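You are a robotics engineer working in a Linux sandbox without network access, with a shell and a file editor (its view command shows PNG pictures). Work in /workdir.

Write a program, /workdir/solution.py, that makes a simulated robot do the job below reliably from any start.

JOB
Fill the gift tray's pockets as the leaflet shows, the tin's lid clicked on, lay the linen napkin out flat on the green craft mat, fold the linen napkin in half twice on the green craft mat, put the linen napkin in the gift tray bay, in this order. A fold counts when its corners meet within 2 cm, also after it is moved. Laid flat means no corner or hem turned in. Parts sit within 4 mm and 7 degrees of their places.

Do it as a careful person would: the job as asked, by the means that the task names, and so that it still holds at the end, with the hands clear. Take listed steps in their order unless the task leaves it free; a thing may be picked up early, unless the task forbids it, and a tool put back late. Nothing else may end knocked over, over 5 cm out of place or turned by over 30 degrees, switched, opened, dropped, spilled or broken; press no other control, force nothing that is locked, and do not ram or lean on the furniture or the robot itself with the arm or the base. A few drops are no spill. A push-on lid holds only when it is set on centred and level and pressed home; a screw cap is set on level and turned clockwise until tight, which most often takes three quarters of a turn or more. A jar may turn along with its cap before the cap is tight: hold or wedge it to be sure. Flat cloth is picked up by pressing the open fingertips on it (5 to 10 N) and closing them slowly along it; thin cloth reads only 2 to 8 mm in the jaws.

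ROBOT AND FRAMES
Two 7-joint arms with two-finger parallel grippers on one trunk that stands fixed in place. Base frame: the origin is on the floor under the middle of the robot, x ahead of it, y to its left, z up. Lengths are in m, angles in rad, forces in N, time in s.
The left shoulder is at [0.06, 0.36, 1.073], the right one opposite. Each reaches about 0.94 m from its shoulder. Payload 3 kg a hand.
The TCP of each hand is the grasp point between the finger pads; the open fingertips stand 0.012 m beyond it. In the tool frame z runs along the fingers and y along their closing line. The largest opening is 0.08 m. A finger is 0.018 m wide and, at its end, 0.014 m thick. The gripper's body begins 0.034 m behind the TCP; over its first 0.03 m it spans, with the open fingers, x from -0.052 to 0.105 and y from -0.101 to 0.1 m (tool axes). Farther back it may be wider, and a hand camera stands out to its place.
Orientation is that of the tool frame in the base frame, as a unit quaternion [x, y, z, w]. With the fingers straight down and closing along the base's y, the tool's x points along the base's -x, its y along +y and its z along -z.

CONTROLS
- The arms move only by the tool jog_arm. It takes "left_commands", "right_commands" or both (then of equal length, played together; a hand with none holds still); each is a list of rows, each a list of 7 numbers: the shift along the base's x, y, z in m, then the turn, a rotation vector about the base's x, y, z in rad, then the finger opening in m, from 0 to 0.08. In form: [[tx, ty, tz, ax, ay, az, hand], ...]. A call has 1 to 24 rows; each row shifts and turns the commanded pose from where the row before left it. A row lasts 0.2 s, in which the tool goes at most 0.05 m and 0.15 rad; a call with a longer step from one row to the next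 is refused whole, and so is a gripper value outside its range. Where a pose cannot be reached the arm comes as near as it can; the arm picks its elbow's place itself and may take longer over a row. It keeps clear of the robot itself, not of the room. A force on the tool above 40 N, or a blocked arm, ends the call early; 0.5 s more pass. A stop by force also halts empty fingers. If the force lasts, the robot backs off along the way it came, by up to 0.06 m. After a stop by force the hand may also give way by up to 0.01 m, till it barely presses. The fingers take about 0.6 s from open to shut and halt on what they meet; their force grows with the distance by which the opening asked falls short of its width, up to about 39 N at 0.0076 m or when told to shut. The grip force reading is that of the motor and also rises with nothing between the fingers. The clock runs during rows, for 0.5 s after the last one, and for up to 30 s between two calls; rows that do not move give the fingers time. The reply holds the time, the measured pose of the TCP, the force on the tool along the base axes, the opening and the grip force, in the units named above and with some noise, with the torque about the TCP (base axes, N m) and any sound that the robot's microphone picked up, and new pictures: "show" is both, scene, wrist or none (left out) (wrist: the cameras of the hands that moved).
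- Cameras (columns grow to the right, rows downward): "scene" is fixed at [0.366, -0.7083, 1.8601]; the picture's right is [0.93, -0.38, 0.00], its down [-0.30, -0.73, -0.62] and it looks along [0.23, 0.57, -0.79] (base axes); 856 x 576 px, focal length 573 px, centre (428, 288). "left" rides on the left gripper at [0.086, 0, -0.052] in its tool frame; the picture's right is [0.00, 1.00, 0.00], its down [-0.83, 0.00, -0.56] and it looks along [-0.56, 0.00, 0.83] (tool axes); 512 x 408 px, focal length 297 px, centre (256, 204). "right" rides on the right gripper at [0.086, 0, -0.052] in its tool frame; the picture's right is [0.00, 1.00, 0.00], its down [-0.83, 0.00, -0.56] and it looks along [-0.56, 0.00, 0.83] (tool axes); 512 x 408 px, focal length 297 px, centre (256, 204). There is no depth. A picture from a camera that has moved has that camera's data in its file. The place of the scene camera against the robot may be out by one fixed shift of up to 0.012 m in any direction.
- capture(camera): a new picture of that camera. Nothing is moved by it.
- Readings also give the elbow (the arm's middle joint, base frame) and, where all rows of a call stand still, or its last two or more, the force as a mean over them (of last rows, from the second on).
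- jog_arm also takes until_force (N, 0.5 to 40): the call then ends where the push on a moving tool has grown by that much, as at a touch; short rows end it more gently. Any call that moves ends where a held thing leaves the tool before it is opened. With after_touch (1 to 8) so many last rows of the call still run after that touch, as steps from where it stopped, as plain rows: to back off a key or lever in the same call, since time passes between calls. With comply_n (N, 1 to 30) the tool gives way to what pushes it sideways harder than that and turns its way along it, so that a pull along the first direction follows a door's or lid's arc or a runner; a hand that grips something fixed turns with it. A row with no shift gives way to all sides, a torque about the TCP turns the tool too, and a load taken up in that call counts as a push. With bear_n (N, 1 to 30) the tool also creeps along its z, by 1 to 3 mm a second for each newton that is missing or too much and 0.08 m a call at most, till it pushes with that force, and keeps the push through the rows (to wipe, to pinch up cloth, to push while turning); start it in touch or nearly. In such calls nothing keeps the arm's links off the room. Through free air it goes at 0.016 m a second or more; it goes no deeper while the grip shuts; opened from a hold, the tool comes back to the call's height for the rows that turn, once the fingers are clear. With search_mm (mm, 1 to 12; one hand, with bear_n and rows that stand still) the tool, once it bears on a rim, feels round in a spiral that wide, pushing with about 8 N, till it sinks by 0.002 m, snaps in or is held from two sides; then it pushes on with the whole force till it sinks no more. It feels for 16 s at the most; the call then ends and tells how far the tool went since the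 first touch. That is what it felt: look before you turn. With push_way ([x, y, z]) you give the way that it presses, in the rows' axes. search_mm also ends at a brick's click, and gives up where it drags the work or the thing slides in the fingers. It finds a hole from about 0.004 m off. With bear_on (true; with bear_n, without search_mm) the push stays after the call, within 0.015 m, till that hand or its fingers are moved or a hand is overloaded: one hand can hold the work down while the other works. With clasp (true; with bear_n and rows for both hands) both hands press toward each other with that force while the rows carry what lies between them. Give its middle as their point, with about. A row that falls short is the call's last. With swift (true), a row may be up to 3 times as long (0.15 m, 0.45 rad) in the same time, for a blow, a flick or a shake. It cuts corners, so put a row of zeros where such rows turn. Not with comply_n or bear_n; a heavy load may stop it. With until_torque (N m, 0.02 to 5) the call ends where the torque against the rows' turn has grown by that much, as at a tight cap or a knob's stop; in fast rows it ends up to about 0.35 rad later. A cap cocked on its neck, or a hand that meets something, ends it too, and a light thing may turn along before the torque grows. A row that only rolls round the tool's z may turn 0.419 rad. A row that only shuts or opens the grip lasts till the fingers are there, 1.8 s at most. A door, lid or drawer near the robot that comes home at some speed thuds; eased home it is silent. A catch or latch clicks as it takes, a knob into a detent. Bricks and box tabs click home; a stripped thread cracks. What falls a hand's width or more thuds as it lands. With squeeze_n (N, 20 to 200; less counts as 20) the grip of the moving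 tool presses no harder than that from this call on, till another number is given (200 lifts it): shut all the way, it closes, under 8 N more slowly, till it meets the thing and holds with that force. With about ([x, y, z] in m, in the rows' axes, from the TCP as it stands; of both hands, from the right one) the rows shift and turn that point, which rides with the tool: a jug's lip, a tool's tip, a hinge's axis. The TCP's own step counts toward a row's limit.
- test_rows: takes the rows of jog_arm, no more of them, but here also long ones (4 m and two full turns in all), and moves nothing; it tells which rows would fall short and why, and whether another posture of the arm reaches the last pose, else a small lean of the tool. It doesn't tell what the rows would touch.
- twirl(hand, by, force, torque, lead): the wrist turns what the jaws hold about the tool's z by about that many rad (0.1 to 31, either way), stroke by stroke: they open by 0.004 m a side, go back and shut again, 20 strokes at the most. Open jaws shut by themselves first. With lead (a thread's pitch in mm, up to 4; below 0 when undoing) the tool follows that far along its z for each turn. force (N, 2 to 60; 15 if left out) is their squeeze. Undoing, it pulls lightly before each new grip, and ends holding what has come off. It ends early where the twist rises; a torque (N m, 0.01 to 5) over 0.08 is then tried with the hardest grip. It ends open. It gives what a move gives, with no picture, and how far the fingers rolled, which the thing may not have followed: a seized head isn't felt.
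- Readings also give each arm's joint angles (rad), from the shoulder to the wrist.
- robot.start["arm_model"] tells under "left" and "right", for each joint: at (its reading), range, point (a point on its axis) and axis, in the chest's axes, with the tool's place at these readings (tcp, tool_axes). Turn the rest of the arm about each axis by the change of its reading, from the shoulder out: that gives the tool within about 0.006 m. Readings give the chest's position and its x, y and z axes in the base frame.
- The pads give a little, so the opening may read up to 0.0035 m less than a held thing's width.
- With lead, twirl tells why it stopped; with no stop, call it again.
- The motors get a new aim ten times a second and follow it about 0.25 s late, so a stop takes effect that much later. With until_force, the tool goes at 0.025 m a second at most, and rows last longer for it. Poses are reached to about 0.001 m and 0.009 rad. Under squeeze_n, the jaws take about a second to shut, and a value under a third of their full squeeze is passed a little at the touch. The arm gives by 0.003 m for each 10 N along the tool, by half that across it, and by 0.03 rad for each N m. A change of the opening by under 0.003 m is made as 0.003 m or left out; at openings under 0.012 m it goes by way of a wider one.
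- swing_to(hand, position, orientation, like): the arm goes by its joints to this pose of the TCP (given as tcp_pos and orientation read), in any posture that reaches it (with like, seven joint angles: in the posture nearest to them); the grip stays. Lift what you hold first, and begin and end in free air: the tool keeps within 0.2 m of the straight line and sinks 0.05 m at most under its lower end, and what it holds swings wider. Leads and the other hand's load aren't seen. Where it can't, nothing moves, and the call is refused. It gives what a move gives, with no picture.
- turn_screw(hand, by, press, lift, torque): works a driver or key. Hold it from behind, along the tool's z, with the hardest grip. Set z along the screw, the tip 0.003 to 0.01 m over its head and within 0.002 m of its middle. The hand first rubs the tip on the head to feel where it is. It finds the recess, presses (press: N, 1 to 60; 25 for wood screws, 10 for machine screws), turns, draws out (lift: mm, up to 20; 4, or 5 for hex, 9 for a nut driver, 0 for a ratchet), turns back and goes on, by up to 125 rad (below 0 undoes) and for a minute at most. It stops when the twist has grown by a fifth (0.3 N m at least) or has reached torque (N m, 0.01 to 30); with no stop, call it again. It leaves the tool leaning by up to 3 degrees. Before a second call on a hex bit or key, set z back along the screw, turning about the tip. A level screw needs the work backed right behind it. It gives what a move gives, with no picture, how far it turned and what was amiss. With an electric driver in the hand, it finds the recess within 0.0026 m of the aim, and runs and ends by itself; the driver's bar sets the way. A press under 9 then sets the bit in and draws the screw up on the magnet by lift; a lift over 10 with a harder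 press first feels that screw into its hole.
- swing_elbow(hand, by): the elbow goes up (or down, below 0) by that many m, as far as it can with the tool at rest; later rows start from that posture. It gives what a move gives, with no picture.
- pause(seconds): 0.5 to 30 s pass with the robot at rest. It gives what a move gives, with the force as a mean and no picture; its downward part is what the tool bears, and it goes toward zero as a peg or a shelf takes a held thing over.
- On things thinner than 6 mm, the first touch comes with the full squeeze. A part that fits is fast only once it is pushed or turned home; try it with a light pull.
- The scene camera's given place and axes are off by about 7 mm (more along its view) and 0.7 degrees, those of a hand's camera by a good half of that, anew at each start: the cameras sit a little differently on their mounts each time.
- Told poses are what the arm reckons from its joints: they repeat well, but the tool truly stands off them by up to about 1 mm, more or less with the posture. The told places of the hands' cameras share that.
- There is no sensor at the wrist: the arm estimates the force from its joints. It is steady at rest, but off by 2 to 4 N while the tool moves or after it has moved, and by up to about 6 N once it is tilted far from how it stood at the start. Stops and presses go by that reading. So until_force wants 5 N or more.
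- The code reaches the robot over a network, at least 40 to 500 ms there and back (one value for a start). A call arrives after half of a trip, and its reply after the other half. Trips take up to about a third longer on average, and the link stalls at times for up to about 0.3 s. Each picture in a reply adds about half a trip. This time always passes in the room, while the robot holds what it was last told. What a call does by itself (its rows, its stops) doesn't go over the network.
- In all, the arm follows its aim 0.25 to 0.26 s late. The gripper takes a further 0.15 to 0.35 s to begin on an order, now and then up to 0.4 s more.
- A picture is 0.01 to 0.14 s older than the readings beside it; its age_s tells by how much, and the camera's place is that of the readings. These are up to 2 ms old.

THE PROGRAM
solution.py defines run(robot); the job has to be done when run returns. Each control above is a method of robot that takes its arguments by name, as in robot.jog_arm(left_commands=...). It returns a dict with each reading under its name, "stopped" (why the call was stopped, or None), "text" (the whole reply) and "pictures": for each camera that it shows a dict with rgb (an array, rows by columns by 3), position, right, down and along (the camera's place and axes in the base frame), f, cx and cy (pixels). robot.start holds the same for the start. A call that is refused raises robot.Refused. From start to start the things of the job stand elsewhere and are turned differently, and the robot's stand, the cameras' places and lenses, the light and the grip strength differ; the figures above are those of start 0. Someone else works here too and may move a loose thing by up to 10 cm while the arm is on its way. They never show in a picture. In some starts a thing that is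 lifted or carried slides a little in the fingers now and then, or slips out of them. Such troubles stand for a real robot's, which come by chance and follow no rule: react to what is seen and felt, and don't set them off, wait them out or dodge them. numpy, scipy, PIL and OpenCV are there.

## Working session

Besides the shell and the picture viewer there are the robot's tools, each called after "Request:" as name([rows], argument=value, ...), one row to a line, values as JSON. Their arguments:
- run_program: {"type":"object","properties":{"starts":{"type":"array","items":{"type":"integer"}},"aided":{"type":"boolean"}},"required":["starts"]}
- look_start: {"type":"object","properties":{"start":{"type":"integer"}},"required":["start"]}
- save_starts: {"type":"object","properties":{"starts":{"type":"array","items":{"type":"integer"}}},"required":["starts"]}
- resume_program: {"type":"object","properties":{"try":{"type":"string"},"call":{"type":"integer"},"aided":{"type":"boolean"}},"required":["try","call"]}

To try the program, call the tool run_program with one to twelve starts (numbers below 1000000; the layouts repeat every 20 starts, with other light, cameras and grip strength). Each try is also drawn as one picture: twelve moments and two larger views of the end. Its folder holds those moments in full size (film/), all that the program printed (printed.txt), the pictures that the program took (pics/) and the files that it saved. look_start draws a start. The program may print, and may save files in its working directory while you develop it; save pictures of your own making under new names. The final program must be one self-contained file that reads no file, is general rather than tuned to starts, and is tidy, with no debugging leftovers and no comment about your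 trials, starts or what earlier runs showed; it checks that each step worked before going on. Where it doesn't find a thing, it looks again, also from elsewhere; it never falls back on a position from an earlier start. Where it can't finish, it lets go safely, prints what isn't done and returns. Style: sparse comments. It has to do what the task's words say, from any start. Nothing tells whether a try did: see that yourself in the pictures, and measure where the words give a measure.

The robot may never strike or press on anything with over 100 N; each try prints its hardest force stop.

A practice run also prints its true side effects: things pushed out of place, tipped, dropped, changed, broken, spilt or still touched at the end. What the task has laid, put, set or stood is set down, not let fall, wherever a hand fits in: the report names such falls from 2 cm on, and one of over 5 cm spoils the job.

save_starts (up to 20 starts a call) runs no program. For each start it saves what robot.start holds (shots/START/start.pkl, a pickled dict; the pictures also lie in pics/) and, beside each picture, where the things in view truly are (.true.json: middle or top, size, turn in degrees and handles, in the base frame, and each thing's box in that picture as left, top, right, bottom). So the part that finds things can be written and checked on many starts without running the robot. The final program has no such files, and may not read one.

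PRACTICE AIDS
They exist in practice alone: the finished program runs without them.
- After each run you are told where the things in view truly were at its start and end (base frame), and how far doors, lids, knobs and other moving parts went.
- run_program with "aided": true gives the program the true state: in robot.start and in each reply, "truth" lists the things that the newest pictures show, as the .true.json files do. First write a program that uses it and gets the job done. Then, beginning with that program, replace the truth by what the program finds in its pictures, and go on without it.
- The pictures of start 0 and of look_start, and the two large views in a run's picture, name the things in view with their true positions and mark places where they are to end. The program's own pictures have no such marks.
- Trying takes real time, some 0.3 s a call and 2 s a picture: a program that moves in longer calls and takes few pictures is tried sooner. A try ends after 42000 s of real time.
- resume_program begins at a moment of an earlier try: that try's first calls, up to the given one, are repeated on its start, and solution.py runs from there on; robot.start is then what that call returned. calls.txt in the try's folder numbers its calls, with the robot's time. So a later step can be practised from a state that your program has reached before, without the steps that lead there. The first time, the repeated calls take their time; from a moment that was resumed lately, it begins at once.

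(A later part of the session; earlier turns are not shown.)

Request:
run_program(starts=[3,13,0,10,8,5,1,9,14,4,11,6], aided=true)

```text
start 3: the program ran to its end; ended at 720 s after 445 calls; force stops 0; side effects: none; picture: runs/038_start3/film.png
truly, at the start (base frame, m): votive cup middle [0.761, -0.034, 0.757], turned -99.0 degrees; candle tin middle [0.593, -0.197, 0.76], turned -96.0 degrees; sealed scent vial middle [0.505, -0.171, 0.771], turned -41.0 degrees; matchbox middle [0.493, -0.279, 0.758], turned -96.0 degrees; votive candle middle [0.679, -0.232, 0.765], turned -35.0 degrees; tin lid middle [0.436, -0.179, 0.746], turned 97.0 degrees; linen napkin middle [0.776, 0.136, 0.762], its own corners [[0.732, 0.038, 0.745], [0.84, 0.094, 0.741], [0.839, 0.115, 0.75], [0.679, 0.201, 0.756]], 22% lying open; green craft mat top [0.685, 0.55, 0.742], turned -90.0 degrees; gift tray bay top [0.565, 0.107, 0.745], turned -90.0 degrees; wooden gift tray middle [0.565, 0.07, 0.754], turned -90.0 degrees
truly, at the end (base frame, m): votive cup middle [0.761, -0.034, 0.757], turned -99.0 degrees; candle tin middle [0.593, -0.197, 0.76], turned -96.0 degrees; sealed scent vial middle [0.505, -0.171, 0.771], turned -41.0 degrees; matchbox middle [0.493, -0.279, 0.758], turned -96.0 degrees; votive candle middle [0.679, -0.232, 0.765], turned -35.0 degrees; tin lid middle [0.436, -0.179, 0.746], turned 97.0 degrees; linen napkin middle [0.597, 0.443, 0.743], its own corners [[0.763, 0.277, 0.743], [0.425, 0.286, 0.745], [0.437, 0.615, 0.743], [0.761, 0.61, 0.745]], 98% lying open; green craft mat top [0.685, 0.55, 0.742], turned -90.0 degrees; gift tray bay top [0.565, 0.107, 0.745], turned -90.0 degrees; blue flower glass middle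 [0.665, -0.425, 0.77], turned -90.0 degrees; wooden gift tray middle [0.565, 0.07, 0.754], turned -90.0 degrees; blue flower glass middle [0.635, -0.51, 0.77], turned -90.0 degrees
| .=44 =44 | ...!B corner came free; | .=86 =94 =98 =98 =98 END o wall

start 13: the program ran to its end; ended at 906 s after 546 calls; force stops 1, the hardest at 40 N; side effects: none; picture: runs/038_start13/film.png
truly, at the start (base frame, m): votive cup middle [0.565, -0.218, 0.757], turned -53.0 degrees; candle tin middle [0.458, -0.227, 0.76], turned 63.0 degrees; sealed scent vial middle [0.587, -0.102, 0.771], turned 136.0 degrees; matchbox middle [0.332, -0.257, 0.758], turned 76.0 degrees; votive candle middle [0.576, 0.0, 0.765], turned -36.0 degrees; tin lid middle [0.366, -0.16, 0.746], turned -17.0 degrees; linen napkin middle [0.626, 0.135, 0.762], its own corners [[0.582, 0.038, 0.745], [0.69, 0.094, 0.741], [0.689, 0.115, 0.75], [0.529, 0.2, 0.756]], 22% lying open; green craft mat top [0.535, 0.55, 0.742], turned -90.0 degrees; gift tray bay top [0.415, 0.107, 0.745], turned -90.0 degrees; gift set leaflet middle [0.776, -0.11, 0.883], turned -90.0 degrees; blue flower glass middle [0.605, -0.425, 0.77], turned -90.0 degrees; wooden gift tray middle [0.415, 0.07, 0.754], turned -90.0 degrees; blue flower glass middle [0.515, -0.425, 0.77], turned -90.0 degrees; blue flower glass middle [0.575, -0.505, 0.77], turned -90.0 degrees
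truly, at the end (base frame, m): votive cup middle [0.495, -0.042, 0.769], turned -67.0 degrees; candle tin middle [0.428, -0.042, 0.772], turned 119.0 degrees; sealed scent vial middle [0.368, -0.043, 0.783], turned 45.0 degrees; matchbox middle [0.323, -0.042, 0.77], turned 90.0 degrees; votive candle middle [0.494, -0.042, 0.782], turned -36.0 degrees; tin lid middle [0.428, -0.042, 0.789], turned -61.0 degrees; linen napkin middle [0.497, 0.44, 0.743], its own corners [[0.671, 0.603, 0.743], [0.652, 0.274, 0.743], [0.324, 0.282, 0.743], [0.342, 0.606, 0.745]], 96% lying open; green craft mat top [0.535, 0.55, 0.742], turned -90.0 degrees; gift tray bay top [0.415, 0.107, 0.745], turned -90.0 degrees; blue flower glass middle [0.515, -0.425, 0.77], turned -90.0 degrees; blue flower glass middle [0.605, -0.425, 0.77], turned -90.0 degrees; blue flower glass middle [0.485, -0.51, 0.77], turned -90.0 degrees; wooden gift tray middle [0.415, 0.07, 0.754], turned -90.0 degrees; blue flower glass middle [0.575, -0.505, 0.77], turned -90.0 degrees; gift set leaflet middle [0.776, -0.11, 0.883], turned -90.0 degrees; blue flower glass middle [0.665, -0.505, 0.77], turned -90.0 degrees
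! tin en the fingers; ~tin ~matchbox ~matchbox ~matchbox ~matchbox ~vial filled | .=98 =100 o1:7- | .=93 =93 =93 =93 | .=33 | .=97 =97 =96 =96 =96 END o wall

start 0: the program ran to its end; ended at 738 s after 457 calls; force stops 0; side effects: none; picture: runs/038_start0/film.png
truly, at the start (base frame, m): votive cup middle [0.508, -0.338, 0.757], turned 92.0 degrees; candle tin middle [0.596, -0.443, 0.76], turned -38.0 degrees; sealed scent vial middle [0.672, -0.404, 0.771], turned 170.0 degrees; matchbox middle [0.62, -0.319, 0.758], turned -134.0 degrees; votive candle middle [0.746, -0.225, 0.765], turned -175.0 degrees; tin lid middle [0.479, -0.434, 0.746], turned 150.0 degrees; linen napkin middle [0.776, -0.015, 0.762], its own corners [[0.731, -0.112, 0.745], [0.84, -0.056, 0.741], [0.839, -0.035, 0.75], [0.679, 0.05, 0.756]], 22% lying open; green craft mat top [0.685, 0.4, 0.742], turned -90.0 degrees; gift tray bay top [0.565, -0.043, 0.745], turned -90.0 degrees; blue flower glass middle [0.635, -0.66, 0.77], turned -90.0 degrees; centring bar middle [0.65, -0.81, 0.747], turned -90.0 degrees; centring bar middle [0.65, -0.87, 0.747], turned -90.0 degrees; blue flower glass middle [0.665, -0.575, 0.77], turned -90.0 degrees; blue flower glass middle [0.725, -0.655, 0.77], turned -90.0 degrees; centring bar middle [0.65, -0.93, 0.747], turned -90.0 degrees; centring bar middle [0.65, -0.99, 0.747], turned -90.0 degrees
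truly, at the end (base frame, m): votive cup middle [0.508, -0.338, 0.757], turned 92.0 degrees; candle tin middle [0.596, -0.443, 0.76], turned -38.0 degrees; sealed scent vial middle [0.672, -0.404, 0.771], turned 170.0 degrees; matchbox middle [0.62, -0.319, 0.758], turned -134.0 degrees; votive candle middle [0.746, -0.225, 0.765], turned -175.0 degrees; tin lid middle [0.479, -0.434, 0.746], turned 150.0 degrees; linen napkin middle [0.571, 0.309, 0.744], its own corners [[0.653, 0.138, 0.743], [0.652, 0.149, 0.743], [0.635, 0.484, 0.743], [0.653, 0.473, 0.745]], 51% lying open; green craft mat top [0.685, 0.4, 0.742], turned -90.0 degrees; gift tray bay top [0.565, -0.043, 0.745], turned -90.0 degrees; blue flower glass middle [0.665, -0.575, 0.77], turned -90.0 degrees; wooden gift tray middle [0.565, -0.08, 0.754], turned -90.0 degrees; blue flower glass middle [0.635, -0.66, 0.77], turned -90.0 degrees
| .=37 =37 | .=28 =28 | ...=93 =100 o1:21- END o1 wall

start 10: the program ran to its end; ended at 678 s after 409 calls; force stops 0; side effects: none; picture: runs/038_start10/film.png
truly, at the start (base frame, m): votive cup middle [0.674, -0.354, 0.757], turned -152.0 degrees; candle tin middle [0.466, -0.235, 0.76], turned 153.0 degrees; sealed scent vial middle [0.683, -0.142, 0.771], turned 180.0 degrees; matchbox middle [0.672, -0.209, 0.758], turned 166.0 degrees; votive candle middle [0.471, -0.322, 0.765], turned 105.0 degrees; tin lid middle [0.365, -0.192, 0.746], turned -157.0 degrees; linen napkin middle [0.676, 0.085, 0.762], its own corners [[0.632, -0.012, 0.745], [0.74, 0.044, 0.741], [0.739, 0.065, 0.75], [0.579, 0.15, 0.756]], 22% lying open; green craft mat top [0.585, 0.5, 0.742], turned -90.0 degrees; gift tray bay top [0.465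, 0.057, 0.745], turned -90.0 degrees; wooden gift tray middle [0.465, 0.02, 0.754], turned -90.0 degrees; gift set leaflet middle [0.823, -0.152, 0.883], turned -89.0 degrees; blue flower glass middle [0.565, -0.475, 0.77], turned -90.0 degrees; blue flower glass middle [0.655, -0.475, 0.77], turned -90.0 degrees
truly, at the end (base frame, m): votive cup middle [0.674, -0.354, 0.757], turned -152.0 degrees; candle tin middle [0.466, -0.235, 0.76], turned 153.0 degrees; sealed scent vial middle [0.683, -0.142, 0.771], turned 180.0 degrees; matchbox middle [0.672, -0.209, 0.758], turned 166.0 degrees; votive candle middle [0.471, -0.322, 0.765], turned 105.0 degrees; tin lid middle [0.365, -0.192, 0.746], turned -157.0 degrees; linen napkin middle [0.428, 0.325, 0.745], its own corners [[0.648, 0.215, 0.744], [0.314, 0.226, 0.748], [0.353, 0.538, 0.747], [0.388, 0.22, 0.748]], 49% lying open; green craft mat top [0.585, 0.5, 0.742], turned -90.0 degrees; gift tray bay top [0.465, 0.057, 0.745], turned -90.0 degrees; blue flower glass middle [0.565, -0.475, 0.77], turned -90.0 degrees; blue flower glass middle [0.535, -0.56, 0.77], turned -90.0 degrees; wooden gift tray middle [0.465, 0.02, 0.754], turned -90.0 degrees; blue flower glass middle [0.655, -0.475, 0.77], turned -90.0 degrees; blue flower glass middle [0.625, -0.555, 0.77], turned -90.0 degrees
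| .=53 | .=61 | ...=49 =49 END o wall

start 8: the program ran to its end; ended at 812 s after 448 calls; force stops 0; side effects: none; picture: runs/038_start8/film.png
truly, at the start (base frame, m): votive cup middle [0.778, -0.318, 0.757], turned 174.0 degrees; candle tin middle [0.584, -0.365, 0.76], turned -40.0 degrees; sealed scent vial middle [0.519, -0.469, 0.771], turned 91.0 degrees; matchbox middle [0.461, -0.464, 0.758], turned -105.0 degrees; votive candle middle [0.711, -0.451, 0.765], turned -81.0 degrees; tin lid middle [0.48, -0.34, 0.746], turned 174.0 degrees; linen napkin middle [0.776, -0.065, 0.762], its own corners [[0.731, -0.162, 0.745], [0.84, -0.106, 0.741], [0.839, -0.085, 0.75], [0.679, 0.0, 0.756]], 22% lying open; green craft mat top [0.685, 0.35, 0.742], turned -90.0 degrees; gift tray bay top [0.565, -0.093, 0.745], turned -90.0 degrees; wooden gift tray middle [0.565, -0.13, 0.754], turned -90.0 degrees; gift set leaflet middle [0.925, -0.302, 0.883], turned -90.0 degrees; blue flower glass middle [0.665, -0.625, 0.77], turned -90.0 degrees; blue flower glass middle [0.755, -0.625, 0.77], turned -90.0 degrees
truly, at the end (base frame, m): votive cup middle [0.778, -0.318, 0.757], turned 174.0 degrees; candle tin middle [0.584, -0.365, 0.76], turned -40.0 degrees; sealed scent vial middle [0.519, -0.469, 0.771], turned 91.0 degrees; matchbox middle [0.461, -0.464, 0.758], turned -105.0 degrees; votive candle middle [0.711, -0.451, 0.765], turned -81.0 degrees; tin lid middle [0.48, -0.34, 0.746], turned 174.0 degrees; linen napkin middle [0.632, 0.286, 0.759], its own corners [[0.668, 0.315, 0.743], [0.662, 0.287, 0.777], [0.696, 0.25, 0.76], [0.583, 0.261, 0.742]], 18% lying open; gift tray bay top [0.565, -0.093, 0.745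], turned -90.0 degrees; blue flower glass middle [0.665, -0.625, 0.77], turned -90.0 degrees; wooden gift tray middle [0.565, -0.13, 0.754], turned -90.0 degrees; blue flower glass middle [0.635, -0.71, 0.77], turned -90.0 degrees
| .=97 =99 o1:39- | .=35 | ...!B corner came free; END B wall

start 5: the program ran to its end; ended at 815 s after 492 calls; force stops 1, the hardest at 40 N; side effects: none; picture: runs/038_start5/film.png
truly, at the start (base frame, m): votive cup middle [0.483, -0.305, 0.757], turned 3.0 degrees; candle tin middle [0.415, -0.437, 0.76], turned 149.0 degrees; sealed scent vial middle [0.609, -0.315, 0.771], turned -116.0 degrees; matchbox middle [0.604, -0.382, 0.758], turned -148.0 degrees; votive candle middle [0.589, -0.201, 0.765], turned 43.0 degrees; tin lid middle [0.332, -0.335, 0.746], turned -162.0 degrees; linen napkin middle [0.626, -0.015, 0.762], its own corners [[0.581, -0.112, 0.745], [0.69, -0.056, 0.741], [0.689, -0.035, 0.75], [0.529, 0.05, 0.756]], 22% lying open; green craft mat top [0.535, 0.4, 0.742], turned -90.0 degrees; gift tray bay top [0.415, -0.043, 0.745], turned -90.0 degrees; wooden gift tray middle [0.415, -0.08, 0.754], turned -90.0 degrees; gift set leaflet middle [0.776, -0.26, 0.883], turned -90.0 degrees
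truly, at the end (base frame, m): votive cup middle [0.494, -0.192, 0.769], turned 33.0 degrees; candle tin middle [0.426, -0.192, 0.772], turned -166.0 degrees; sealed scent vial middle [0.366, -0.192, 0.783], turned -117.0 degrees; matchbox middle [0.324, -0.192, 0.77], turned -90.0 degrees; votive candle middle [0.493, -0.192, 0.782], turned 13.0 degrees; tin lid middle [0.426, -0.192, 0.789], turned -102.0 degrees; linen napkin middle [0.41, 0.29, 0.75], its own corners [[0.447, 0.227, 0.744], [0.613, 0.253, 0.745], [0.305, 0.127, 0.753], [0.371, 0.416, 0.743]], 49% lying open; green craft mat top [0.535, 0.4, 0.742], turned -90.0 degrees; gift tray bay top [0.415, -0.043, 0.745], turned -90.0 degrees; blue flower glass middle [0.515, -0.575, 0.77], turned -90.0 degrees; blue flower glass middle [0.605, -0.575, 0.77], turned -90.0 degrees; blue flower glass middle [0.485, -0.66, 0.77], turned -90.0 degrees; wooden gift tray middle [0.415, -0.08, 0.754], turned -90.0 degrees; blue flower glass middle [0.575, -0.655, 0.77], turned -90.0 degrees; gift set leaflet middle [0.776, -0.26, 0.883], turned -90.0 degrees; blue flower glass middle [0.665, -0.655, 0.77], turned -90.0 degrees
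filled | ...=96 =100 o1:29- | .!lay stopped in row 14 (left hand): the force; | ...=49 END o wall

start 1: the program ran to its end; ended at 851 s after 402 calls; force stops 0; side effects: none; picture: runs/038_start1/film.png
truly, at the start (base frame, m): votive cup middle [0.532, -0.449, 0.757], turned 90.0 degrees; candle tin middle [0.453, -0.51, 0.76], turned 160.0 degrees; sealed scent vial middle [0.615, -0.415, 0.771], turned -29.0 degrees; matchbox middle [0.431, -0.372, 0.758], turned -137.0 degrees; votive candle middle [0.598, -0.321, 0.765], turned -151.0 degrees; tin lid middle [0.345, -0.414, 0.746], turned -131.0 degrees; linen napkin middle [0.626, -0.115, 0.762], its own corners [[0.581, -0.212, 0.745], [0.69, -0.156, 0.741], [0.689, -0.135, 0.75], [0.529, -0.05, 0.756]], 22% lying open; green craft mat top [0.535, 0.3, 0.742], turned -90.0 degrees; gift tray bay top [0.415, -0.143, 0.745], turned -90.0 degrees; wooden gift tray middle [0.415, -0.18, 0.754], turned -90.0 degrees; gift set leaflet middle [0.777, -0.363, 0.883], turned -90.0 degrees
truly, at the end (base frame, m): votive cup middle [0.532, -0.449, 0.757], turned 90.0 degrees; candle tin middle [0.453, -0.51, 0.76], turned 160.0 degrees; sealed scent vial middle [0.615, -0.415, 0.771], turned -29.0 degrees; matchbox middle [0.431, -0.372, 0.758], turned -137.0 degrees; votive candle middle [0.598, -0.321, 0.765], turned -151.0 degrees; tin lid middle [0.345, -0.414, 0.746], turned -131.0 degrees; linen napkin middle [0.522, 0.193, 0.744], its own corners [[0.35, 0.029, 0.743], [0.366, 0.354, 0.743], [0.663, 0.36, 0.743], [0.645, 0.026, 0.743]], 90% lying open; green craft mat top [0.535, 0.3, 0.742], turned -90.0 degrees; gift tray bay top [0.415, -0.143, 0.745], turned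 -90.0 degrees; blue flower glass middle [0.515, -0.675, 0.77], turned -90.0 degrees; blue flower glass middle [0.605, -0.675, 0.77], turned -90.0 degrees; blue flower glass middle [0.485, -0.76, 0.77], turned -90.0 degrees; wooden gift tray middle [0.415, -0.18, 0.754], turned -90.0 degrees; blue flower glass middle [0.575, -0.755, 0.77], turned -90.0 degrees; gift set leaflet middle [0.777, -0.363, 0.883], turned -90.0 degrees; blue flower glass middle [0.665, -0.755, 0.77], turned -90.0 degrees
| ..=99 =99 o1:41- | !grab stopped in row 3 (left hand): the held t; | .=92 =89 | .=92 =90 =90 END o wall

start 9: the program ran to its end; ended at 707 s after 365 calls; force stops 0; side effects: none; picture: runs/038_start9/film.png
truly, at the start (base frame, m): votive cup middle [0.63, -0.471, 0.757], turned 68.0 degrees; candle tin middle [0.646, -0.353, 0.76], turned 168.0 degrees; sealed scent vial middle [0.698, -0.198, 0.771], turned -1.0 degrees; matchbox middle [0.352, -0.392, 0.758], turned 131.0 degrees; votive candle middle [0.627, -0.232, 0.765], turned -11.0 degrees; tin lid middle [0.474, -0.409, 0.746], turned 142.0 degrees; linen napkin middle [0.676, -0.064, 0.762], its own corners [[0.632, -0.162, 0.745], [0.74, -0.106, 0.741], [0.739, -0.085, 0.75], [0.579, 0.001, 0.756]], 22% lying open; green craft mat top [0.585, 0.35, 0.742], turned -90.0 degrees; gift tray bay top [0.465, -0.093, 0.745], turned -90.0 degrees; wooden gift tray middle [0.465, -0.13, 0.754], turned -90.0 degrees; gift set leaflet middle [0.826, -0.31, 0.883], turned -90.0 degrees
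truly, at the end (base frame, m): votive cup middle [0.63, -0.471, 0.757], turned 68.0 degrees; candle tin middle [0.646, -0.353, 0.76], turned 168.0 degrees; sealed scent vial middle [0.698, -0.198, 0.771], turned -1.0 degrees; matchbox middle [0.352, -0.392, 0.758], turned 131.0 degrees; votive candle middle [0.627, -0.232, 0.765], turned -11.0 degrees; tin lid middle [0.474, -0.409, 0.746], turned 142.0 degrees; linen napkin middle [0.509, 0.252, 0.744], its own corners [[0.587, 0.08, 0.743], [0.582, 0.084, 0.743], [0.587, 0.418, 0.745], [0.583, 0.41, 0.76]], 49% lying open; green craft mat top [0.585, 0.35, 0.742], turned -90.0 degrees; gift tray bay top [0.465, -0.093, 0.745], turned -90.0 degrees; blue flower glass middle [0.565, -0.625, 0.77], turned -90.0 degrees; blue flower glass middle [0.535, -0.71, 0.77], turned -90.0 degrees; wooden gift tray middle [0.465, -0.13, 0.754], turned -90.0 degrees; blue flower glass middle [0.655, -0.625, 0.77], turned -90.0 degrees; blue flower glass middle [0.625, -0.705, 0.77], turned -90.0 degrees
| ..=97 =98 o1:7- | .=55 | .=98 =99 o1:17- END o1 wall

start 14: the program ran to its end; ended at 913 s after 552 calls; force stops 1, the hardest at 40 N; side effects: none; picture: runs/038_start14/film.png
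truly, at the start (base frame, m): votive cup middle [0.675, -0.334, 0.757], turned 25.0 degrees; candle tin middle [0.345, -0.412, 0.76], turned 135.0 degrees; sealed scent vial middle [0.638, -0.412, 0.771], turned 144.0 degrees; matchbox middle [0.48, -0.37, 0.758], turned -15.0 degrees; votive candle middle [0.617, -0.218, 0.765], turned 87.0 degrees; tin lid middle [0.561, -0.339, 0.746], turned 86.0 degrees; linen napkin middle [0.676, -0.015, 0.762], its own corners [[0.631, -0.112, 0.745], [0.74, -0.056, 0.741], [0.739, -0.035, 0.75], [0.579, 0.05, 0.756]], 22% lying open; green craft mat top [0.585, 0.4, 0.742], turned -90.0 degrees; gift tray bay top [0.465, -0.043, 0.745], turned -90.0 degrees; gift set leaflet middle [0.826, -0.26, 0.883], turned -90.0 degrees; wooden gift tray middle [0.465, -0.08, 0.754], turned -90.0 degrees; blue flower glass middle [0.565, -0.575, 0.77], turned -90.0 degrees; blue flower glass middle [0.655, -0.575, 0.77], turned -90.0 degrees; blue flower glass middle [0.625, -0.655, 0.77], turned -90.0 degrees; blue flower glass middle [0.535, -0.66, 0.77], turned -90.0 degrees
truly, at the end (base frame, m): votive cup middle [0.675, -0.334, 0.757], turned 25.0 degrees; candle tin middle [0.345, -0.412, 0.76], turned 135.0 degrees; sealed scent vial middle [0.638, -0.412, 0.771], turned 144.0 degrees; matchbox middle [0.48, -0.37, 0.758], turned -15.0 degrees; votive candle middle [0.617, -0.218, 0.765], turned 87.0 degrees; tin lid middle [0.561, -0.339, 0.746], turned 86.0 degrees; linen napkin middle [0.489, 0.297, 0.743], its own corners [[0.314, 0.144, 0.742], [0.327, 0.468, 0.744], [0.662, 0.46, 0.743], [0.65, 0.124, 0.743]], 99% lying open; green craft mat top [0.585, 0.4, 0.742], turned -90.0 degrees; gift tray bay top [0.465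, -0.043, 0.745], turned -90.0 degrees; blue flower glass middle [0.565, -0.575, 0.77], turned -90.0 degrees; blue flower glass middle [0.535, -0.66, 0.77], turned -90.0 degrees; wooden gift tray middle [0.465, -0.08, 0.754], turned -90.0 degrees; blue flower glass middle [0.655, -0.575, 0.77], turned -90.0 degrees; blue flower glass middle [0.625, -0.655, 0.77], turned -90.0 degrees
| .=97 =99 o1:37- | .=100 =100 o1:39- | ...=98 =97 !S3 stopped in row 7 (left hand): the force ; END S3 wall

start 4: the program ran to its end; ended at 829 s after 536 calls; force stops 0; side effects: none; picture: runs/038_start4/film.png
truly, at the start (base frame, m): votive cup middle [0.721, -0.265, 0.757], turned 170.0 degrees; candle tin middle [0.444, -0.401, 0.76], turned 67.0 degrees; sealed scent vial middle [0.439, -0.499, 0.771], turned -89.0 degrees; matchbox middle [0.662, -0.492, 0.758], turned 98.0 degrees; votive candle middle [0.526, -0.434, 0.765], turned 120.0 degrees; tin lid middle [0.507, -0.518, 0.746], turned -20.0 degrees; linen napkin middle [0.726, -0.115, 0.762], its own corners [[0.681, -0.212, 0.745], [0.79, -0.156, 0.741], [0.789, -0.135, 0.75], [0.629, -0.05, 0.756]], 22% lying open; green craft mat top [0.635, 0.3, 0.742], turned -90.0 degrees; gift tray bay top [0.515, -0.143, 0.745], turned -90.0 degrees; wooden gift tray middle [0.515, -0.18, 0.754], turned -90.0 degrees
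truly, at the end (base frame, m): votive cup middle [0.596, -0.292, 0.769], turned 173.0 degrees; candle tin middle [0.528, -0.292, 0.772], turned 142.0 degrees; sealed scent vial middle [0.468, -0.293, 0.783], turned -74.0 degrees; matchbox middle [0.424, -0.292, 0.77], turned 90.0 degrees; votive candle middle [0.594, -0.292, 0.782], turned 135.0 degrees; tin lid middle [0.528, -0.292, 0.789], turned 57.0 degrees; linen napkin middle [0.532, 0.194, 0.746], its own corners [[0.653, 0.223, 0.743], [0.393, 0.334, 0.747], [0.363, 0.061, 0.742], [0.698, 0.041, 0.743]], 73% lying open; green craft mat top [0.635, 0.3, 0.742], turned -90.0 degrees; gift tray bay top [0.515, -0.143, 0.745], turned -90.0 degrees; blue flower glass middle [0.615, -0.675, 0.77], turned -90.0 degrees; blue flower glass middle [0.585, -0.76, 0.77], turned -90.0 degrees; wooden gift tray middle [0.515, -0.18, 0.754], turned -90.0 degrees; blue flower glass middle [0.705, -0.675, 0.77], turned -90.0 degrees
! cup  cup has moved; filled | ...=98 =100 o1:24- | .=41 =41 | .=73 END o wall

start 11: the program ran to its end; ended at 703 s after 364 calls; force stops 0; side effects: none; picture: runs/038_start11/film.png
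truly, at the start (base frame, m): votive cup middle [0.45, -0.353, 0.757], turned -11.0 degrees; candle tin middle [0.664, -0.33, 0.76], turned -89.0 degrees; sealed scent vial middle [0.585, -0.439, 0.771], turned -143.0 degrees; matchbox middle [0.475, -0.431, 0.758], turned 53.0 degrees; votive candle middle [0.704, -0.15, 0.765], turned -119.0 degrees; tin lid middle [0.574, -0.312, 0.746], turned -103.0 degrees; linen napkin middle [0.726, -0.014, 0.762], its own corners [[0.682, -0.112, 0.745], [0.79, -0.056, 0.741], [0.789, -0.035, 0.75], [0.629, 0.051, 0.756]], 22% lying open; green craft mat top [0.635, 0.4, 0.742], turned -90.0 degrees; gift tray bay top [0.515, -0.043, 0.745], turned -90.0 degrees; wooden gift tray middle [0.515, -0.08, 0.754], turned -90.0 degrees; gift set leaflet middle [0.876, -0.26, 0.883], turned -90.0 degrees; blue flower glass middle [0.615, -0.575, 0.77], turned -90.0 degrees
truly, at the end (base frame, m): votive cup middle [0.45, -0.353, 0.757], turned -11.0 degrees; candle tin middle [0.664, -0.33, 0.76], turned -89.0 degrees; sealed scent vial middle [0.585, -0.439, 0.771], turned -143.0 degrees; matchbox middle [0.475, -0.431, 0.758], turned 53.0 degrees; votive candle middle [0.704, -0.15, 0.765], turned -119.0 degrees; tin lid middle [0.574, -0.312, 0.746], turned -103.0 degrees; linen napkin middle [0.581, 0.337, 0.758], its own corners [[0.612, 0.318, 0.779], [0.59, 0.329, 0.799], [0.663, 0.312, 0.743], [0.638, 0.387, 0.745]], 17% lying open; gift tray bay top [0.515, -0.043, 0.745], turned -90.0 degrees; blue flower glass middle [0.615, -0.575, 0.77], turned -90.0 degrees; wooden gift tray middle [0.515, -0.08, 0.754], turned -90.0 degrees; blue flower glass middle [0.585, -0.66, 0.77], turned -90.0 degrees; blue flower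 glass middle [0.705, -0.575, 0.77], turned -90.0 degrees
| .=97 =99 =99 o1:8+ o2:25- | ...!B corner came free; END B wall

start 6: the program ran to its end; ended at 729 s after 454 calls; force stops 0; side effects: none; picture: runs/038_start6/film.png
truly, at the start (base frame, m): votive cup middle [0.606, -0.3, 0.757], turned 101.0 degrees; candle tin middle [0.448, -0.435, 0.76], turned -23.0 degrees; sealed scent vial middle [0.37, -0.523, 0.771], turned -58.0 degrees; matchbox middle [0.588, -0.438, 0.758], turned 23.0 degrees; votive candle middle [0.346, -0.327, 0.765], turned 159.0 degrees; tin lid middle [0.326, -0.438, 0.746], turned -118.0 degrees; linen napkin middle [0.626, -0.064, 0.762], its own corners [[0.582, -0.162, 0.745], [0.69, -0.106, 0.741], [0.689, -0.085, 0.75], [0.529, 0.001, 0.756]], 22% lying open; green craft mat top [0.535, 0.35, 0.742], turned -90.0 degrees; gift tray bay top [0.415, -0.093, 0.745], turned -90.0 degrees; wooden gift tray middle [0.415, -0.13, 0.754], turned -90.0 degrees; gift set leaflet middle [0.776, -0.31, 0.883], turned -90.0 degrees; blue flower glass middle [0.515, -0.625, 0.77], turned -90.0 degrees; blue flower glass middle [0.605, -0.625, 0.77], turned -90.0 degrees
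truly, at the end (base frame, m): votive cup middle [0.606, -0.3, 0.757], turned 101.0 degrees; candle tin middle [0.448, -0.435, 0.76], turned -23.0 degrees; sealed scent vial middle [0.37, -0.523, 0.771], turned -58.0 degrees; matchbox middle [0.588, -0.438, 0.758], turned 23.0 degrees; votive candle middle [0.346, -0.327, 0.765], turned 159.0 degrees; tin lid middle [0.326, -0.438, 0.746], turned -118.0 degrees; linen napkin middle [0.447, 0.178, 0.748], its own corners [[0.323, 0.073, 0.743], [0.654, 0.074, 0.758], [0.332, 0.09, 0.744], [0.375, 0.399, 0.756]], 49% lying open; green craft mat top [0.535, 0.35, 0.742], turned -90.0 degrees; gift tray bay top [0.415, -0.093, 0.745], turned -90.0 degrees; blue flower glass middle [0.515, -0.625, 0.77], turned -90.0 degrees; blue flower glass middle [0.605, -0.625, 0.77], turned -90.0 degrees; blue flower glass middle [0.485, -0.71, 0.77], turned -90.0 degrees; blue flower glass middle [0.575, -0.705, 0.77], turned -90.0 degrees; wooden gift tray middle [0.415, -0.13, 0.754], turned -90.0 degrees; gift set leaflet middle [0.776, -0.31, 0.883], turned -90.0 degrees; blue flower glass middle [0.665, -0.705, 0.77], turned -90.0 degrees
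| .=46 | ...=44 | ..=49 END o wall
```

```bash
cd /workdir; for k in 3 13 0 10 8 5 1 9 14 4 11 6; do echo "--- $k"; grep -E "WOUND|untwist|PULLS|^SHAPE o |## lay" runs/038_start$k/log.txt | awk '/WOUND/{w=$2" "int($3)} /untwist/{u=int($2)} /PULLS/{p=$0; sub(/PULLS /,"",p); gsub(/ +/," ",p); p=substr(p,1,62)} /## lay/{n=1} /^SHAPE o /{if(n){o=$0; sub(/.*open /,"",o); print w, "u" u, p, substr(o,1,4); n=0}}'; done
```

```text
--- 3
-1.0 91 u85 [1.7 2.35 3.7 5.35] 0.29599999999999993 0.44
-1.0 57 u85 [1. 1.65 2.1 2.15 2.25 4.6 ] 0.30800000000000016 0.86
--- 13
1.0 129 u-155 [2.75 4.4 6.15] 0.29000000000000015 0.98
1.0 196 u-155 [5.35 7.6 8.95] 0.29000000000000004 0.93
1.0 -80 u85 [1.9 2.25 2.7 3. 4. 6.7 ] 0.308 0.33
-1.0 115 u85 [1.7 1.4 1.6 1.85 3.3 4.5 ] 0.30799999999999994 0.97
--- 0
-1.0 137 u85 [0.4 0.85 1.1 2.55 3.65] 0.30200000000000005 0.37
-1.0 260 u85 [0.6 1.85 3.55 6.55] 0.2959999999999997 0.28
-1.0 -34 u-182 [0.4 0.6 2.15 4.45] 0.296 0.93
--- 10
-1.0 195 u85 [1.05 1.2 1.75 1.35 3.6 6.2 ] 0.3080000000000001 0.53
-1.0 262 u85 [2.4 2.6 2.75 3.05 6. ] 0.30200000000000005 0.61
-1.0 250 u85 [3.95 6.85 9.7 ] 0.29000000000000015 0.49
--- 8
-1.0 -60 u-190 [ 0.8 -0.05 0.55 3.05] 0.29600000000000015 0.97
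-1.0 247 u85 [ 5.35 7.85 10.4 ] 0.29 0.35
--- 5
1.0 261 u-177 [0.95 1.25 3.85 7.2 ] 0.29600000000000004 0.96
-1.0 186 u85 [2.15 3.8 4.1 6.3 ] 0.2960000000000001 0.49
--- 1
-1.0 53 u85 [0.05 0.7 0.4 0.25 1.05 1.7 5.4 ] 0.31400000000000017 0.99
1.0 268 u-197 [ 0.3 -0.05 1.15 3.25] 0.2960000000000001 0.92
-1.0 114 u85 [1.05 0.85 0.45 0.85 1.05 3.1 5.25] 0.3140000000000001 0.92
--- 9
1.0 -70 u85 [0.95 1.25 1. 1.2 1.05 0.55 0.9 ] 0.3140000000000001 0.97
-1.0 129 u85 [0.2 0.55 0.45 0.85 3.05 5.2 ] 0.308 0.55
-1.0 -22 u-188 [-0.05 0.25 -0.2 1.9 4.3 ] 0.302 0.98
--- 14
-1.0 214 u85 [1.5 0.5 0.95 1. 2.15 4.1 ] 0.30799999999999994 0.97
-1.0 144 u85 [1.8 2.65 1.4 0.55 1.85 3.05 4.3 ] 0.3140000000000003 1.0 
-1.0 218 u85 [1. 0.85 0.95 1.55 1.4 3.7 7.6 ] 0.3140000000000001 0.98
--- 4
1.0 164 u-198 [1. 1.75 1.9 1.35 3.7 6.5 ] 0.30799999999999994 0.98
1.0 269 u-198 [ 7.85 9.95 11.8 ] 0.29000000000000015 0.41
-1.0 -88 u-198 [3.25 5.2 8.75] 0.29000000000000004 0.73
--- 11
1.0 142 u-180 [1.3 0.5 0.95 2.45 4.65] 0.30200000000000005 0.97
--- 6
1.0 -80 u85 [2. 1.9 2.35 2.55 3.7 5.05] 0.308 0.46
1.0 -89 u85 [0.85 1.75 2.4 3.4 2.25 4.65] 0.308 0.44
-1.0 -81 u-188 [21.4 25.1] 0.2840000000000001 0.49
```

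```bash
cd /workdir && cat an9.py; python3 an9.py 2>&1 | tail -50
```

```text
from tools import *
import re
F=[];L=[]
for r in sorted(glob.glob('runs/03[567]*')):
    P=pics(r); log=open(r+'/log.txt').read()
    W=re.findall(r'WOUND (\S+) (\S+)',log); U=re.findall(r'untwist (\S+)',log)
    lays=[i for i,p in enumerate(P) if p['tag']=='lay' and P[i-1]['tag']!='lay']
    def nap(p):
        n=[t for t in p['truth'] or [] if t['name']=='linen napkin']
        return n[0] if n else None
    segs=log.split('## lay')
    for k,i in enumerate(lays):
        j=next((j for j in range(i,len(P)) if P[j]['tag']=='o'),None)
        if j is None or nap(P[i]) is None: continue
        # find matching segment
        seg=[s for s in range(1,len(segs)) if f"\n{P[i]['call']} pic" in segs[s]][0]
        w=re.findall(r'WOUND (\S+) (\S+)',segs[seg-1]); u=re.findall(r'untwist (\S+)',segs[seg]); cy=re.findall(r'CORNER yaw (\S+) B \[([^]]*)\] D \[([^]]*)\]',segs[seg-1]); tk=re.findall(r'TAKE (\w+) (\S+) (\S+) (\S+)',segs[seg-1])
        c=np.array(nap(P[i])['own_corners']); t=np.array(P[i]['state']['left_tcp_pos']); c=((c-t)*1000).round().astype(int); c=c[np.argsort(-c[:,2])]
        op=nap(P[j])['lies_open']
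        print(r[5:],op,'side,wound',w and (w[-1][0],int(float(w[-1][1]))),'yaw',cy[-1][0],'u',int(float(u[0])),'dA',int(float(tk[[x[0] for x in tk[::-1]].index('left')*-1-1][3])),'dB',int(float(tk[-1][3])),'low',c[2:].tolist())
        if op<0.8: F+=[P[i]['file'],P[j]['file']];L+=[r[5:]+' %.2f'%op,'']
mont(F,'v/a.png',6,0.5,L)
035_start0 0.49 side,wound [] yaw -107.0 u 85 dA 14 dB 10 low [[1, -307, 3], [62, -350, -290]]
035_start10 0.94 side,wound [] yaw -105.0 u -161 dA 19 dB 9 low [[11, -308, -322], [34, 9, -323]]
035_start11 0.96 side,wound [] yaw -108.0 u 85 dA 15 dB 14 low [[13, -344, -310], [3, -19, -320]]
035_start11 0.92 side,wound [] yaw -150.0 u 85 dA 20 dB 13 low [[6, -10, -301], [7, -338, -311]]
035_start14 0.99 side,wound [] yaw -223.0 u -178 dA 29 dB 10 low [[25, 23, -323], [28, -305, -333]]
035_start14 0.99 side,wound [] yaw -60.0 u 85 dA 17 dB 12 low [[-8, -6, -317], [41, -327, -323]]
035_start3 0.5 side,wound [] yaw -105.0 u 85 dA 12 dB 12 low [[-8, -309, 6], [48, -352, -296]]
035_start3 0.98 side,wound [] yaw -134.0 u -165 dA 14 dB 10 low [[27, -319, -315], [27, 9, -317]]
035_start5 0.42 side,wound [] yaw -60.0 u -178 dA 15 dB 20 low [[57, -321, -114], [52, -209, -201]]
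035_start5 0.9 side,wound [] yaw -60.0 u -178 dA 20 dB 10 low [[38, 31, -280], [14, -287, -334]]
035_start6 0.98 side,wound [] yaw -60.0 u -188 dA 12 dB 9 low [[41, 17, -320], [-1, -298, -336]]
035_start8 0.95 side,wound [] yaw 33.0 u 85 dA 14 dB 11 low [[7, -2, -322], [36, -330, -326]]
035_start9 0.87 side,wound [] yaw -60.0 u -188 dA 13 dB 13 low [[37, 18, -316], [34, -299, -339]]
036_start0 0.95 side,wound ('-1.0', 209) yaw -65.0 u 85 dA 18 dB 16 low [[33, -339, -308], [25, -24, -314]]
036_start10 0.98 side,wound ('-1.0', 154) yaw -65.0 u 85 dA 18 dB 15 low [[15, -6, -316], [3, -324, -322]]
036_start11 0.45 side,wound ('-1.0', 327) yaw -195.0 u 85 dA 12 dB 15 low [[-20, -149, -196], [-9, -278, -307]]
036_start13 0.99 side,wound ('1.0', 151) yaw -99.0 u -155 dA 20 dB 19 low [[9, -312, -308], [-20, 13, -314]]
036_start14 0.97 side,wound ('-1.0', 196) yaw -65.0 u 85 dA 16 dB 15 low [[25, -340, -312], [22, -22, -316]]
036_start3 0.58 side,wound ('-1.0', 195) yaw -65.0 u 85 dA 18 dB 12 low [[-9, -140, -220], [-10, -283, -309]]
036_start3 0.97 side,wound ('-1.0', -21) yaw -195.0 u -164 dA 15 dB 12 low [[7, 25, -285], [23, -305, -311]]
036_start4 0.98 side,wound ('1.0', 178) yaw -47.0 u -197 dA 16 dB 12 low [[15, 13, -315], [14, -307, -334]]
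036_start5 0.36 side,wound ('1.0', 211) yaw -65.0 u -178 dA 11 dB 15 low [[33, -320, -173], [-6, -250, -173]]
036_start6 0.96 side,wound ('-1.0', 244) yaw -114.0 u 85 dA 15 dB 13 low [[-14, 0, -312], [13, -322, -327]]
036_start8 0.98 side,wound ('1.0', 20) yaw -223.0 u -190 dA 16 dB 9 low [[53, 0, -314], [11, -317, -316]]
036_start9 0.98 side,wound ('1.0', 198) yaw -65.0 u -188 dA 17 dB 13 low [[33, 7, -314], [9, -312, -318]]
037_start0 0.8 side,wound ('1.0', 260) yaw -20.0 u -183 dA 18 dB 28 low [[24, -122, -231], [39, -295, -290]]
037_start1 0.98 side,wound ('1.0', 130) yaw -79.0 u -197 dA 19 dB 15 low [[39, -8, -312], [13, -320, -314]]
037_start10 0.54 side,wound ('-1.0', 177) yaw -65.0 u 85 dA 34 dB 13 low [[12, -166, -190], [-12, -247, -322]]
037_start10 0.97 side,wound ('-1.0', 75) yaw 33.0 u 85 dA 10 dB 11 low [[3, -345, -322], [-10, -12, -330]]
037_start11 0.55 side,wound ('-1.0', 293) yaw -170.0 u 85 dA 14 dB 15 low [[-10, -149, -212], [-15, -288, -311]]
037_start11 0.98 side,wound ('-1.0', 219) yaw -130.0 u 85 dA 15 dB 19 low [[36, -322, -310], [34, -1, -315]]
037_start13 0.47 side,wound ('1.0', 282) yaw -1.0 u -155 dA 21 dB 23 low [[-4, -303, 1], [33, -318, -292]]
037_start13 0.76 side,wound ('1.0', 118) yaw -130.0 u -155 dA 18 dB 17 low [[3, -345, -161], [0, -231, -175]]
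037_start14 0.98 side,wound ('1.0', 11) yaw -223.0 u -178 dA 17 dB 23 low [[-9, -329, -300], [30, -1, -315]]
037_start3 0.97 side,wound ('-1.0', 157) yaw -65.0 u 85 dA 19 dB 17 low [[7, -336, -309], [-5, -8, -314]]
037_start3 0.34 side,wound ('-1.0', 99) yaw 5.0 u 85 dA 16 dB 12 low [[36, -252, -158], [53, -269, -166]]
037_start4 0.5 side,wound ('-1.0', 312) yaw -195.0 u 85 dA 18 dB 18 low [[-27, -129, -191], [-11, -274, -308]]
037_start4 0.98 side,wound ('1.0', 265) yaw 5.0 u -197 dA 19 dB 16 low [[22, 9, -312], [-17, -313, -319]]
037_start5 0.19 side,wound ('-1.0', 255) yaw -110.0 u 85 dA 16 dB 14 low [[39, -301, -111], [-8, -387, -203]]
037_start5 0.93 side,wound ('1.0', 186) yaw -65.0 u -178 dA 16 dB 17 low [[8, -1, -310], [20, -312, -315]]
037_start6 0.82 side,wound ('1.0', 61) yaw -195.0 u -188 dA 14 dB 23 low [[7, -344, -303], [23, -23, -320]]
037_start8 0.87 side,wound ('1.0', 165) yaw -79.0 u -190 dA 15 dB 25 low [[11, -339, -294], [30, -18, -315]]
037_start9 0.91 side,wound ('-1.0', -29) yaw -195.0 u -188 dA 35 dB 17 low [[-29, 13, -294], [13, -305, -311]]
037_start9 0.86 side,wound ('1.0', 176) yaw -65.0 u -188 dA 15 dB 24 low [[13, -334, -298], [21, -15, -302]]
```

```bash
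cd /workdir && sed -i "s/03\[567\]\*/038*/; s/TAKE (\\\\w+) (\\\\S+) (\\\\S+) (\\\\S+)/TAKE (\\\\w+) (\\\\S+) (\\\\S+) (\\\\S+)/" an9.py && python3 an9.py 2>&1 | tail -50
```

```text
038_start0 0.37 side,wound ('-1.0', 137) yaw -28.0 u 85 dA 19 dB 19 low [[4, -284, -75], [-13, -335, -150]]
038_start0 0.28 side,wound ('-1.0', 260) yaw -118.0 u 85 dA 16 dB 14 low [[20, -326, -121], [-43, -223, -179]]
038_start0 0.93 side,wound ('-1.0', -34) yaw -199.0 u -182 dA 18 dB 19 low [[19, -318, -305], [15, 2, -314]]
038_start1 0.99 side,wound ('-1.0', 53) yaw 5.0 u 85 dA 17 dB 15 low [[-8, -2, -316], [14, -328, -322]]
038_start1 0.92 side,wound ('1.0', 268) yaw -5.0 u -197 dA 15 dB 13 low [[-15, 13, -313], [4, -308, -318]]
038_start1 0.92 side,wound ('-1.0', 114) yaw -44.0 u 85 dA 17 dB 10 low [[-6, 1, -312], [14, -308, -328]]
038_start10 0.53 side,wound ('-1.0', 195) yaw -65.0 u 85 dA 17 dB 18 low [[-3, -351, -128], [17, -228, -227]]
038_start10 0.61 side,wound ('-1.0', 262) yaw -130.0 u 85 dA 17 dB 17 low [[2, -31, -227], [5, -301, -307]]
038_start10 0.49 side,wound ('-1.0', 250) yaw -130.0 u 85 dA 18 dB 25 low [[1, 16, 7], [38, -347, -285]]
038_start11 0.97 side,wound ('1.0', 142) yaw -65.0 u -180 dA 18 dB 17 low [[13, -317, -308], [27, 4, -315]]
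038_start13 0.98 side,wound ('1.0', 129) yaw -130.0 u -155 dA 16 dB 16 low [[4, -306, -307], [19, 21, -320]]
038_start13 0.93 side,wound ('1.0', 196) yaw -36.0 u -155 dA 17 dB 17 low [[2, 24, -301], [12, -291, -308]]
038_start13 0.33 side,wound ('1.0', -80) yaw 42.0 u 85 dA 18 dB 14 low [[-5, -181, -162], [-23, -205, -297]]
038_start13 0.97 side,wound ('-1.0', 115) yaw -65.0 u 85 dA 18 dB 23 low [[1, -329, -292], [-6, -24, -314]]
038_start14 0.97 side,wound ('-1.0', 214) yaw -96.0 u 85 dA 14 dB 14 low [[33, -336, -316], [-13, -10, -317]]
038_start14 1.0 side,wound ('-1.0', 144) yaw -56.0 u 85 dA 19 dB 12 low [[-13, 7, -326], [23, -323, -329]]
038_start14 0.98 side,wound ('-1.0', 218) yaw -114.0 u 85 dA 20 dB 18 low [[16, 13, -318], [16, -316, -326]]
038_start3 0.44 side,wound ('-1.0', 91) yaw 5.0 u 85 dA 17 dB 17 low [[26, -330, -151], [33, -256, -172]]
038_start3 0.86 side,wound ('-1.0', 57) yaw 5.0 u 85 dA 26 dB 32 low [[35, -345, -285], [5, -17, -302]]
038_start4 0.98 side,wound ('1.0', 164) yaw -43.0 u -198 dA 16 dB 13 low [[27, 13, -319], [21, -314, -323]]
038_start4 0.41 side,wound ('1.0', 269) yaw 27.0 u -198 dA 15 dB 22 low [[28, -261, -92], [2, -342, -251]]
038_start4 0.73 side,wound ('-1.0', -88) yaw -130.0 u -198 dA 17 dB 15 low [[15, -117, -244], [-11, -259, -320]]
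038_start5 0.96 side,wound ('1.0', 261) yaw 18.0 u -177 dA 21 dB 16 low [[7, -313, -314], [28, 7, -317]]
038_start5 0.49 side,wound ('-1.0', 186) yaw -65.0 u 85 dA 19 dB 18 low [[0, -182, -169], [-27, -229, -306]]
038_start6 0.46 side,wound ('1.0', -80) yaw 4.0 u 85 dA 15 dB 22 low [[-10, -110, -196], [-12, -233, -301]]
038_start6 0.44 side,wound ('1.0', -89) yaw -6.0 u 85 dA 17 dB 19 low [[-16, -113, -169], [-15, -210, -299]]
038_start6 0.49 side,wound ('-1.0', -81) yaw -130.0 u -188 dA 19 dB 22 low [[22, -303, -7], [14, -288, -311]]
038_start8 0.97 side,wound ('-1.0', -60) yaw -162.0 u -190 dA 16 dB 16 low [[1, -321, -310], [23, 6, -316]]
038_start8 0.35 side,wound ('-1.0', 247) yaw -130.0 u 85 dA 19 dB 15 low [[12, -264, -83], [95, -274, -222]]
038_start9 0.97 side,wound ('1.0', -70) yaw 18.0 u 85 dA 16 dB 23 low [[-1, -1, -315], [1, -326, -318]]
038_start9 0.55 side,wound ('-1.0', 129) yaw -65.0 u 85 dA 28 dB 16 low [[13, 23, -25], [-2, -170, -267]]
038_start9 0.98 side,wound ('-1.0', -22) yaw -223.0 u -188 dA 18 dB 10 low [[45, 15, -307], [7, -297, -331]]
```

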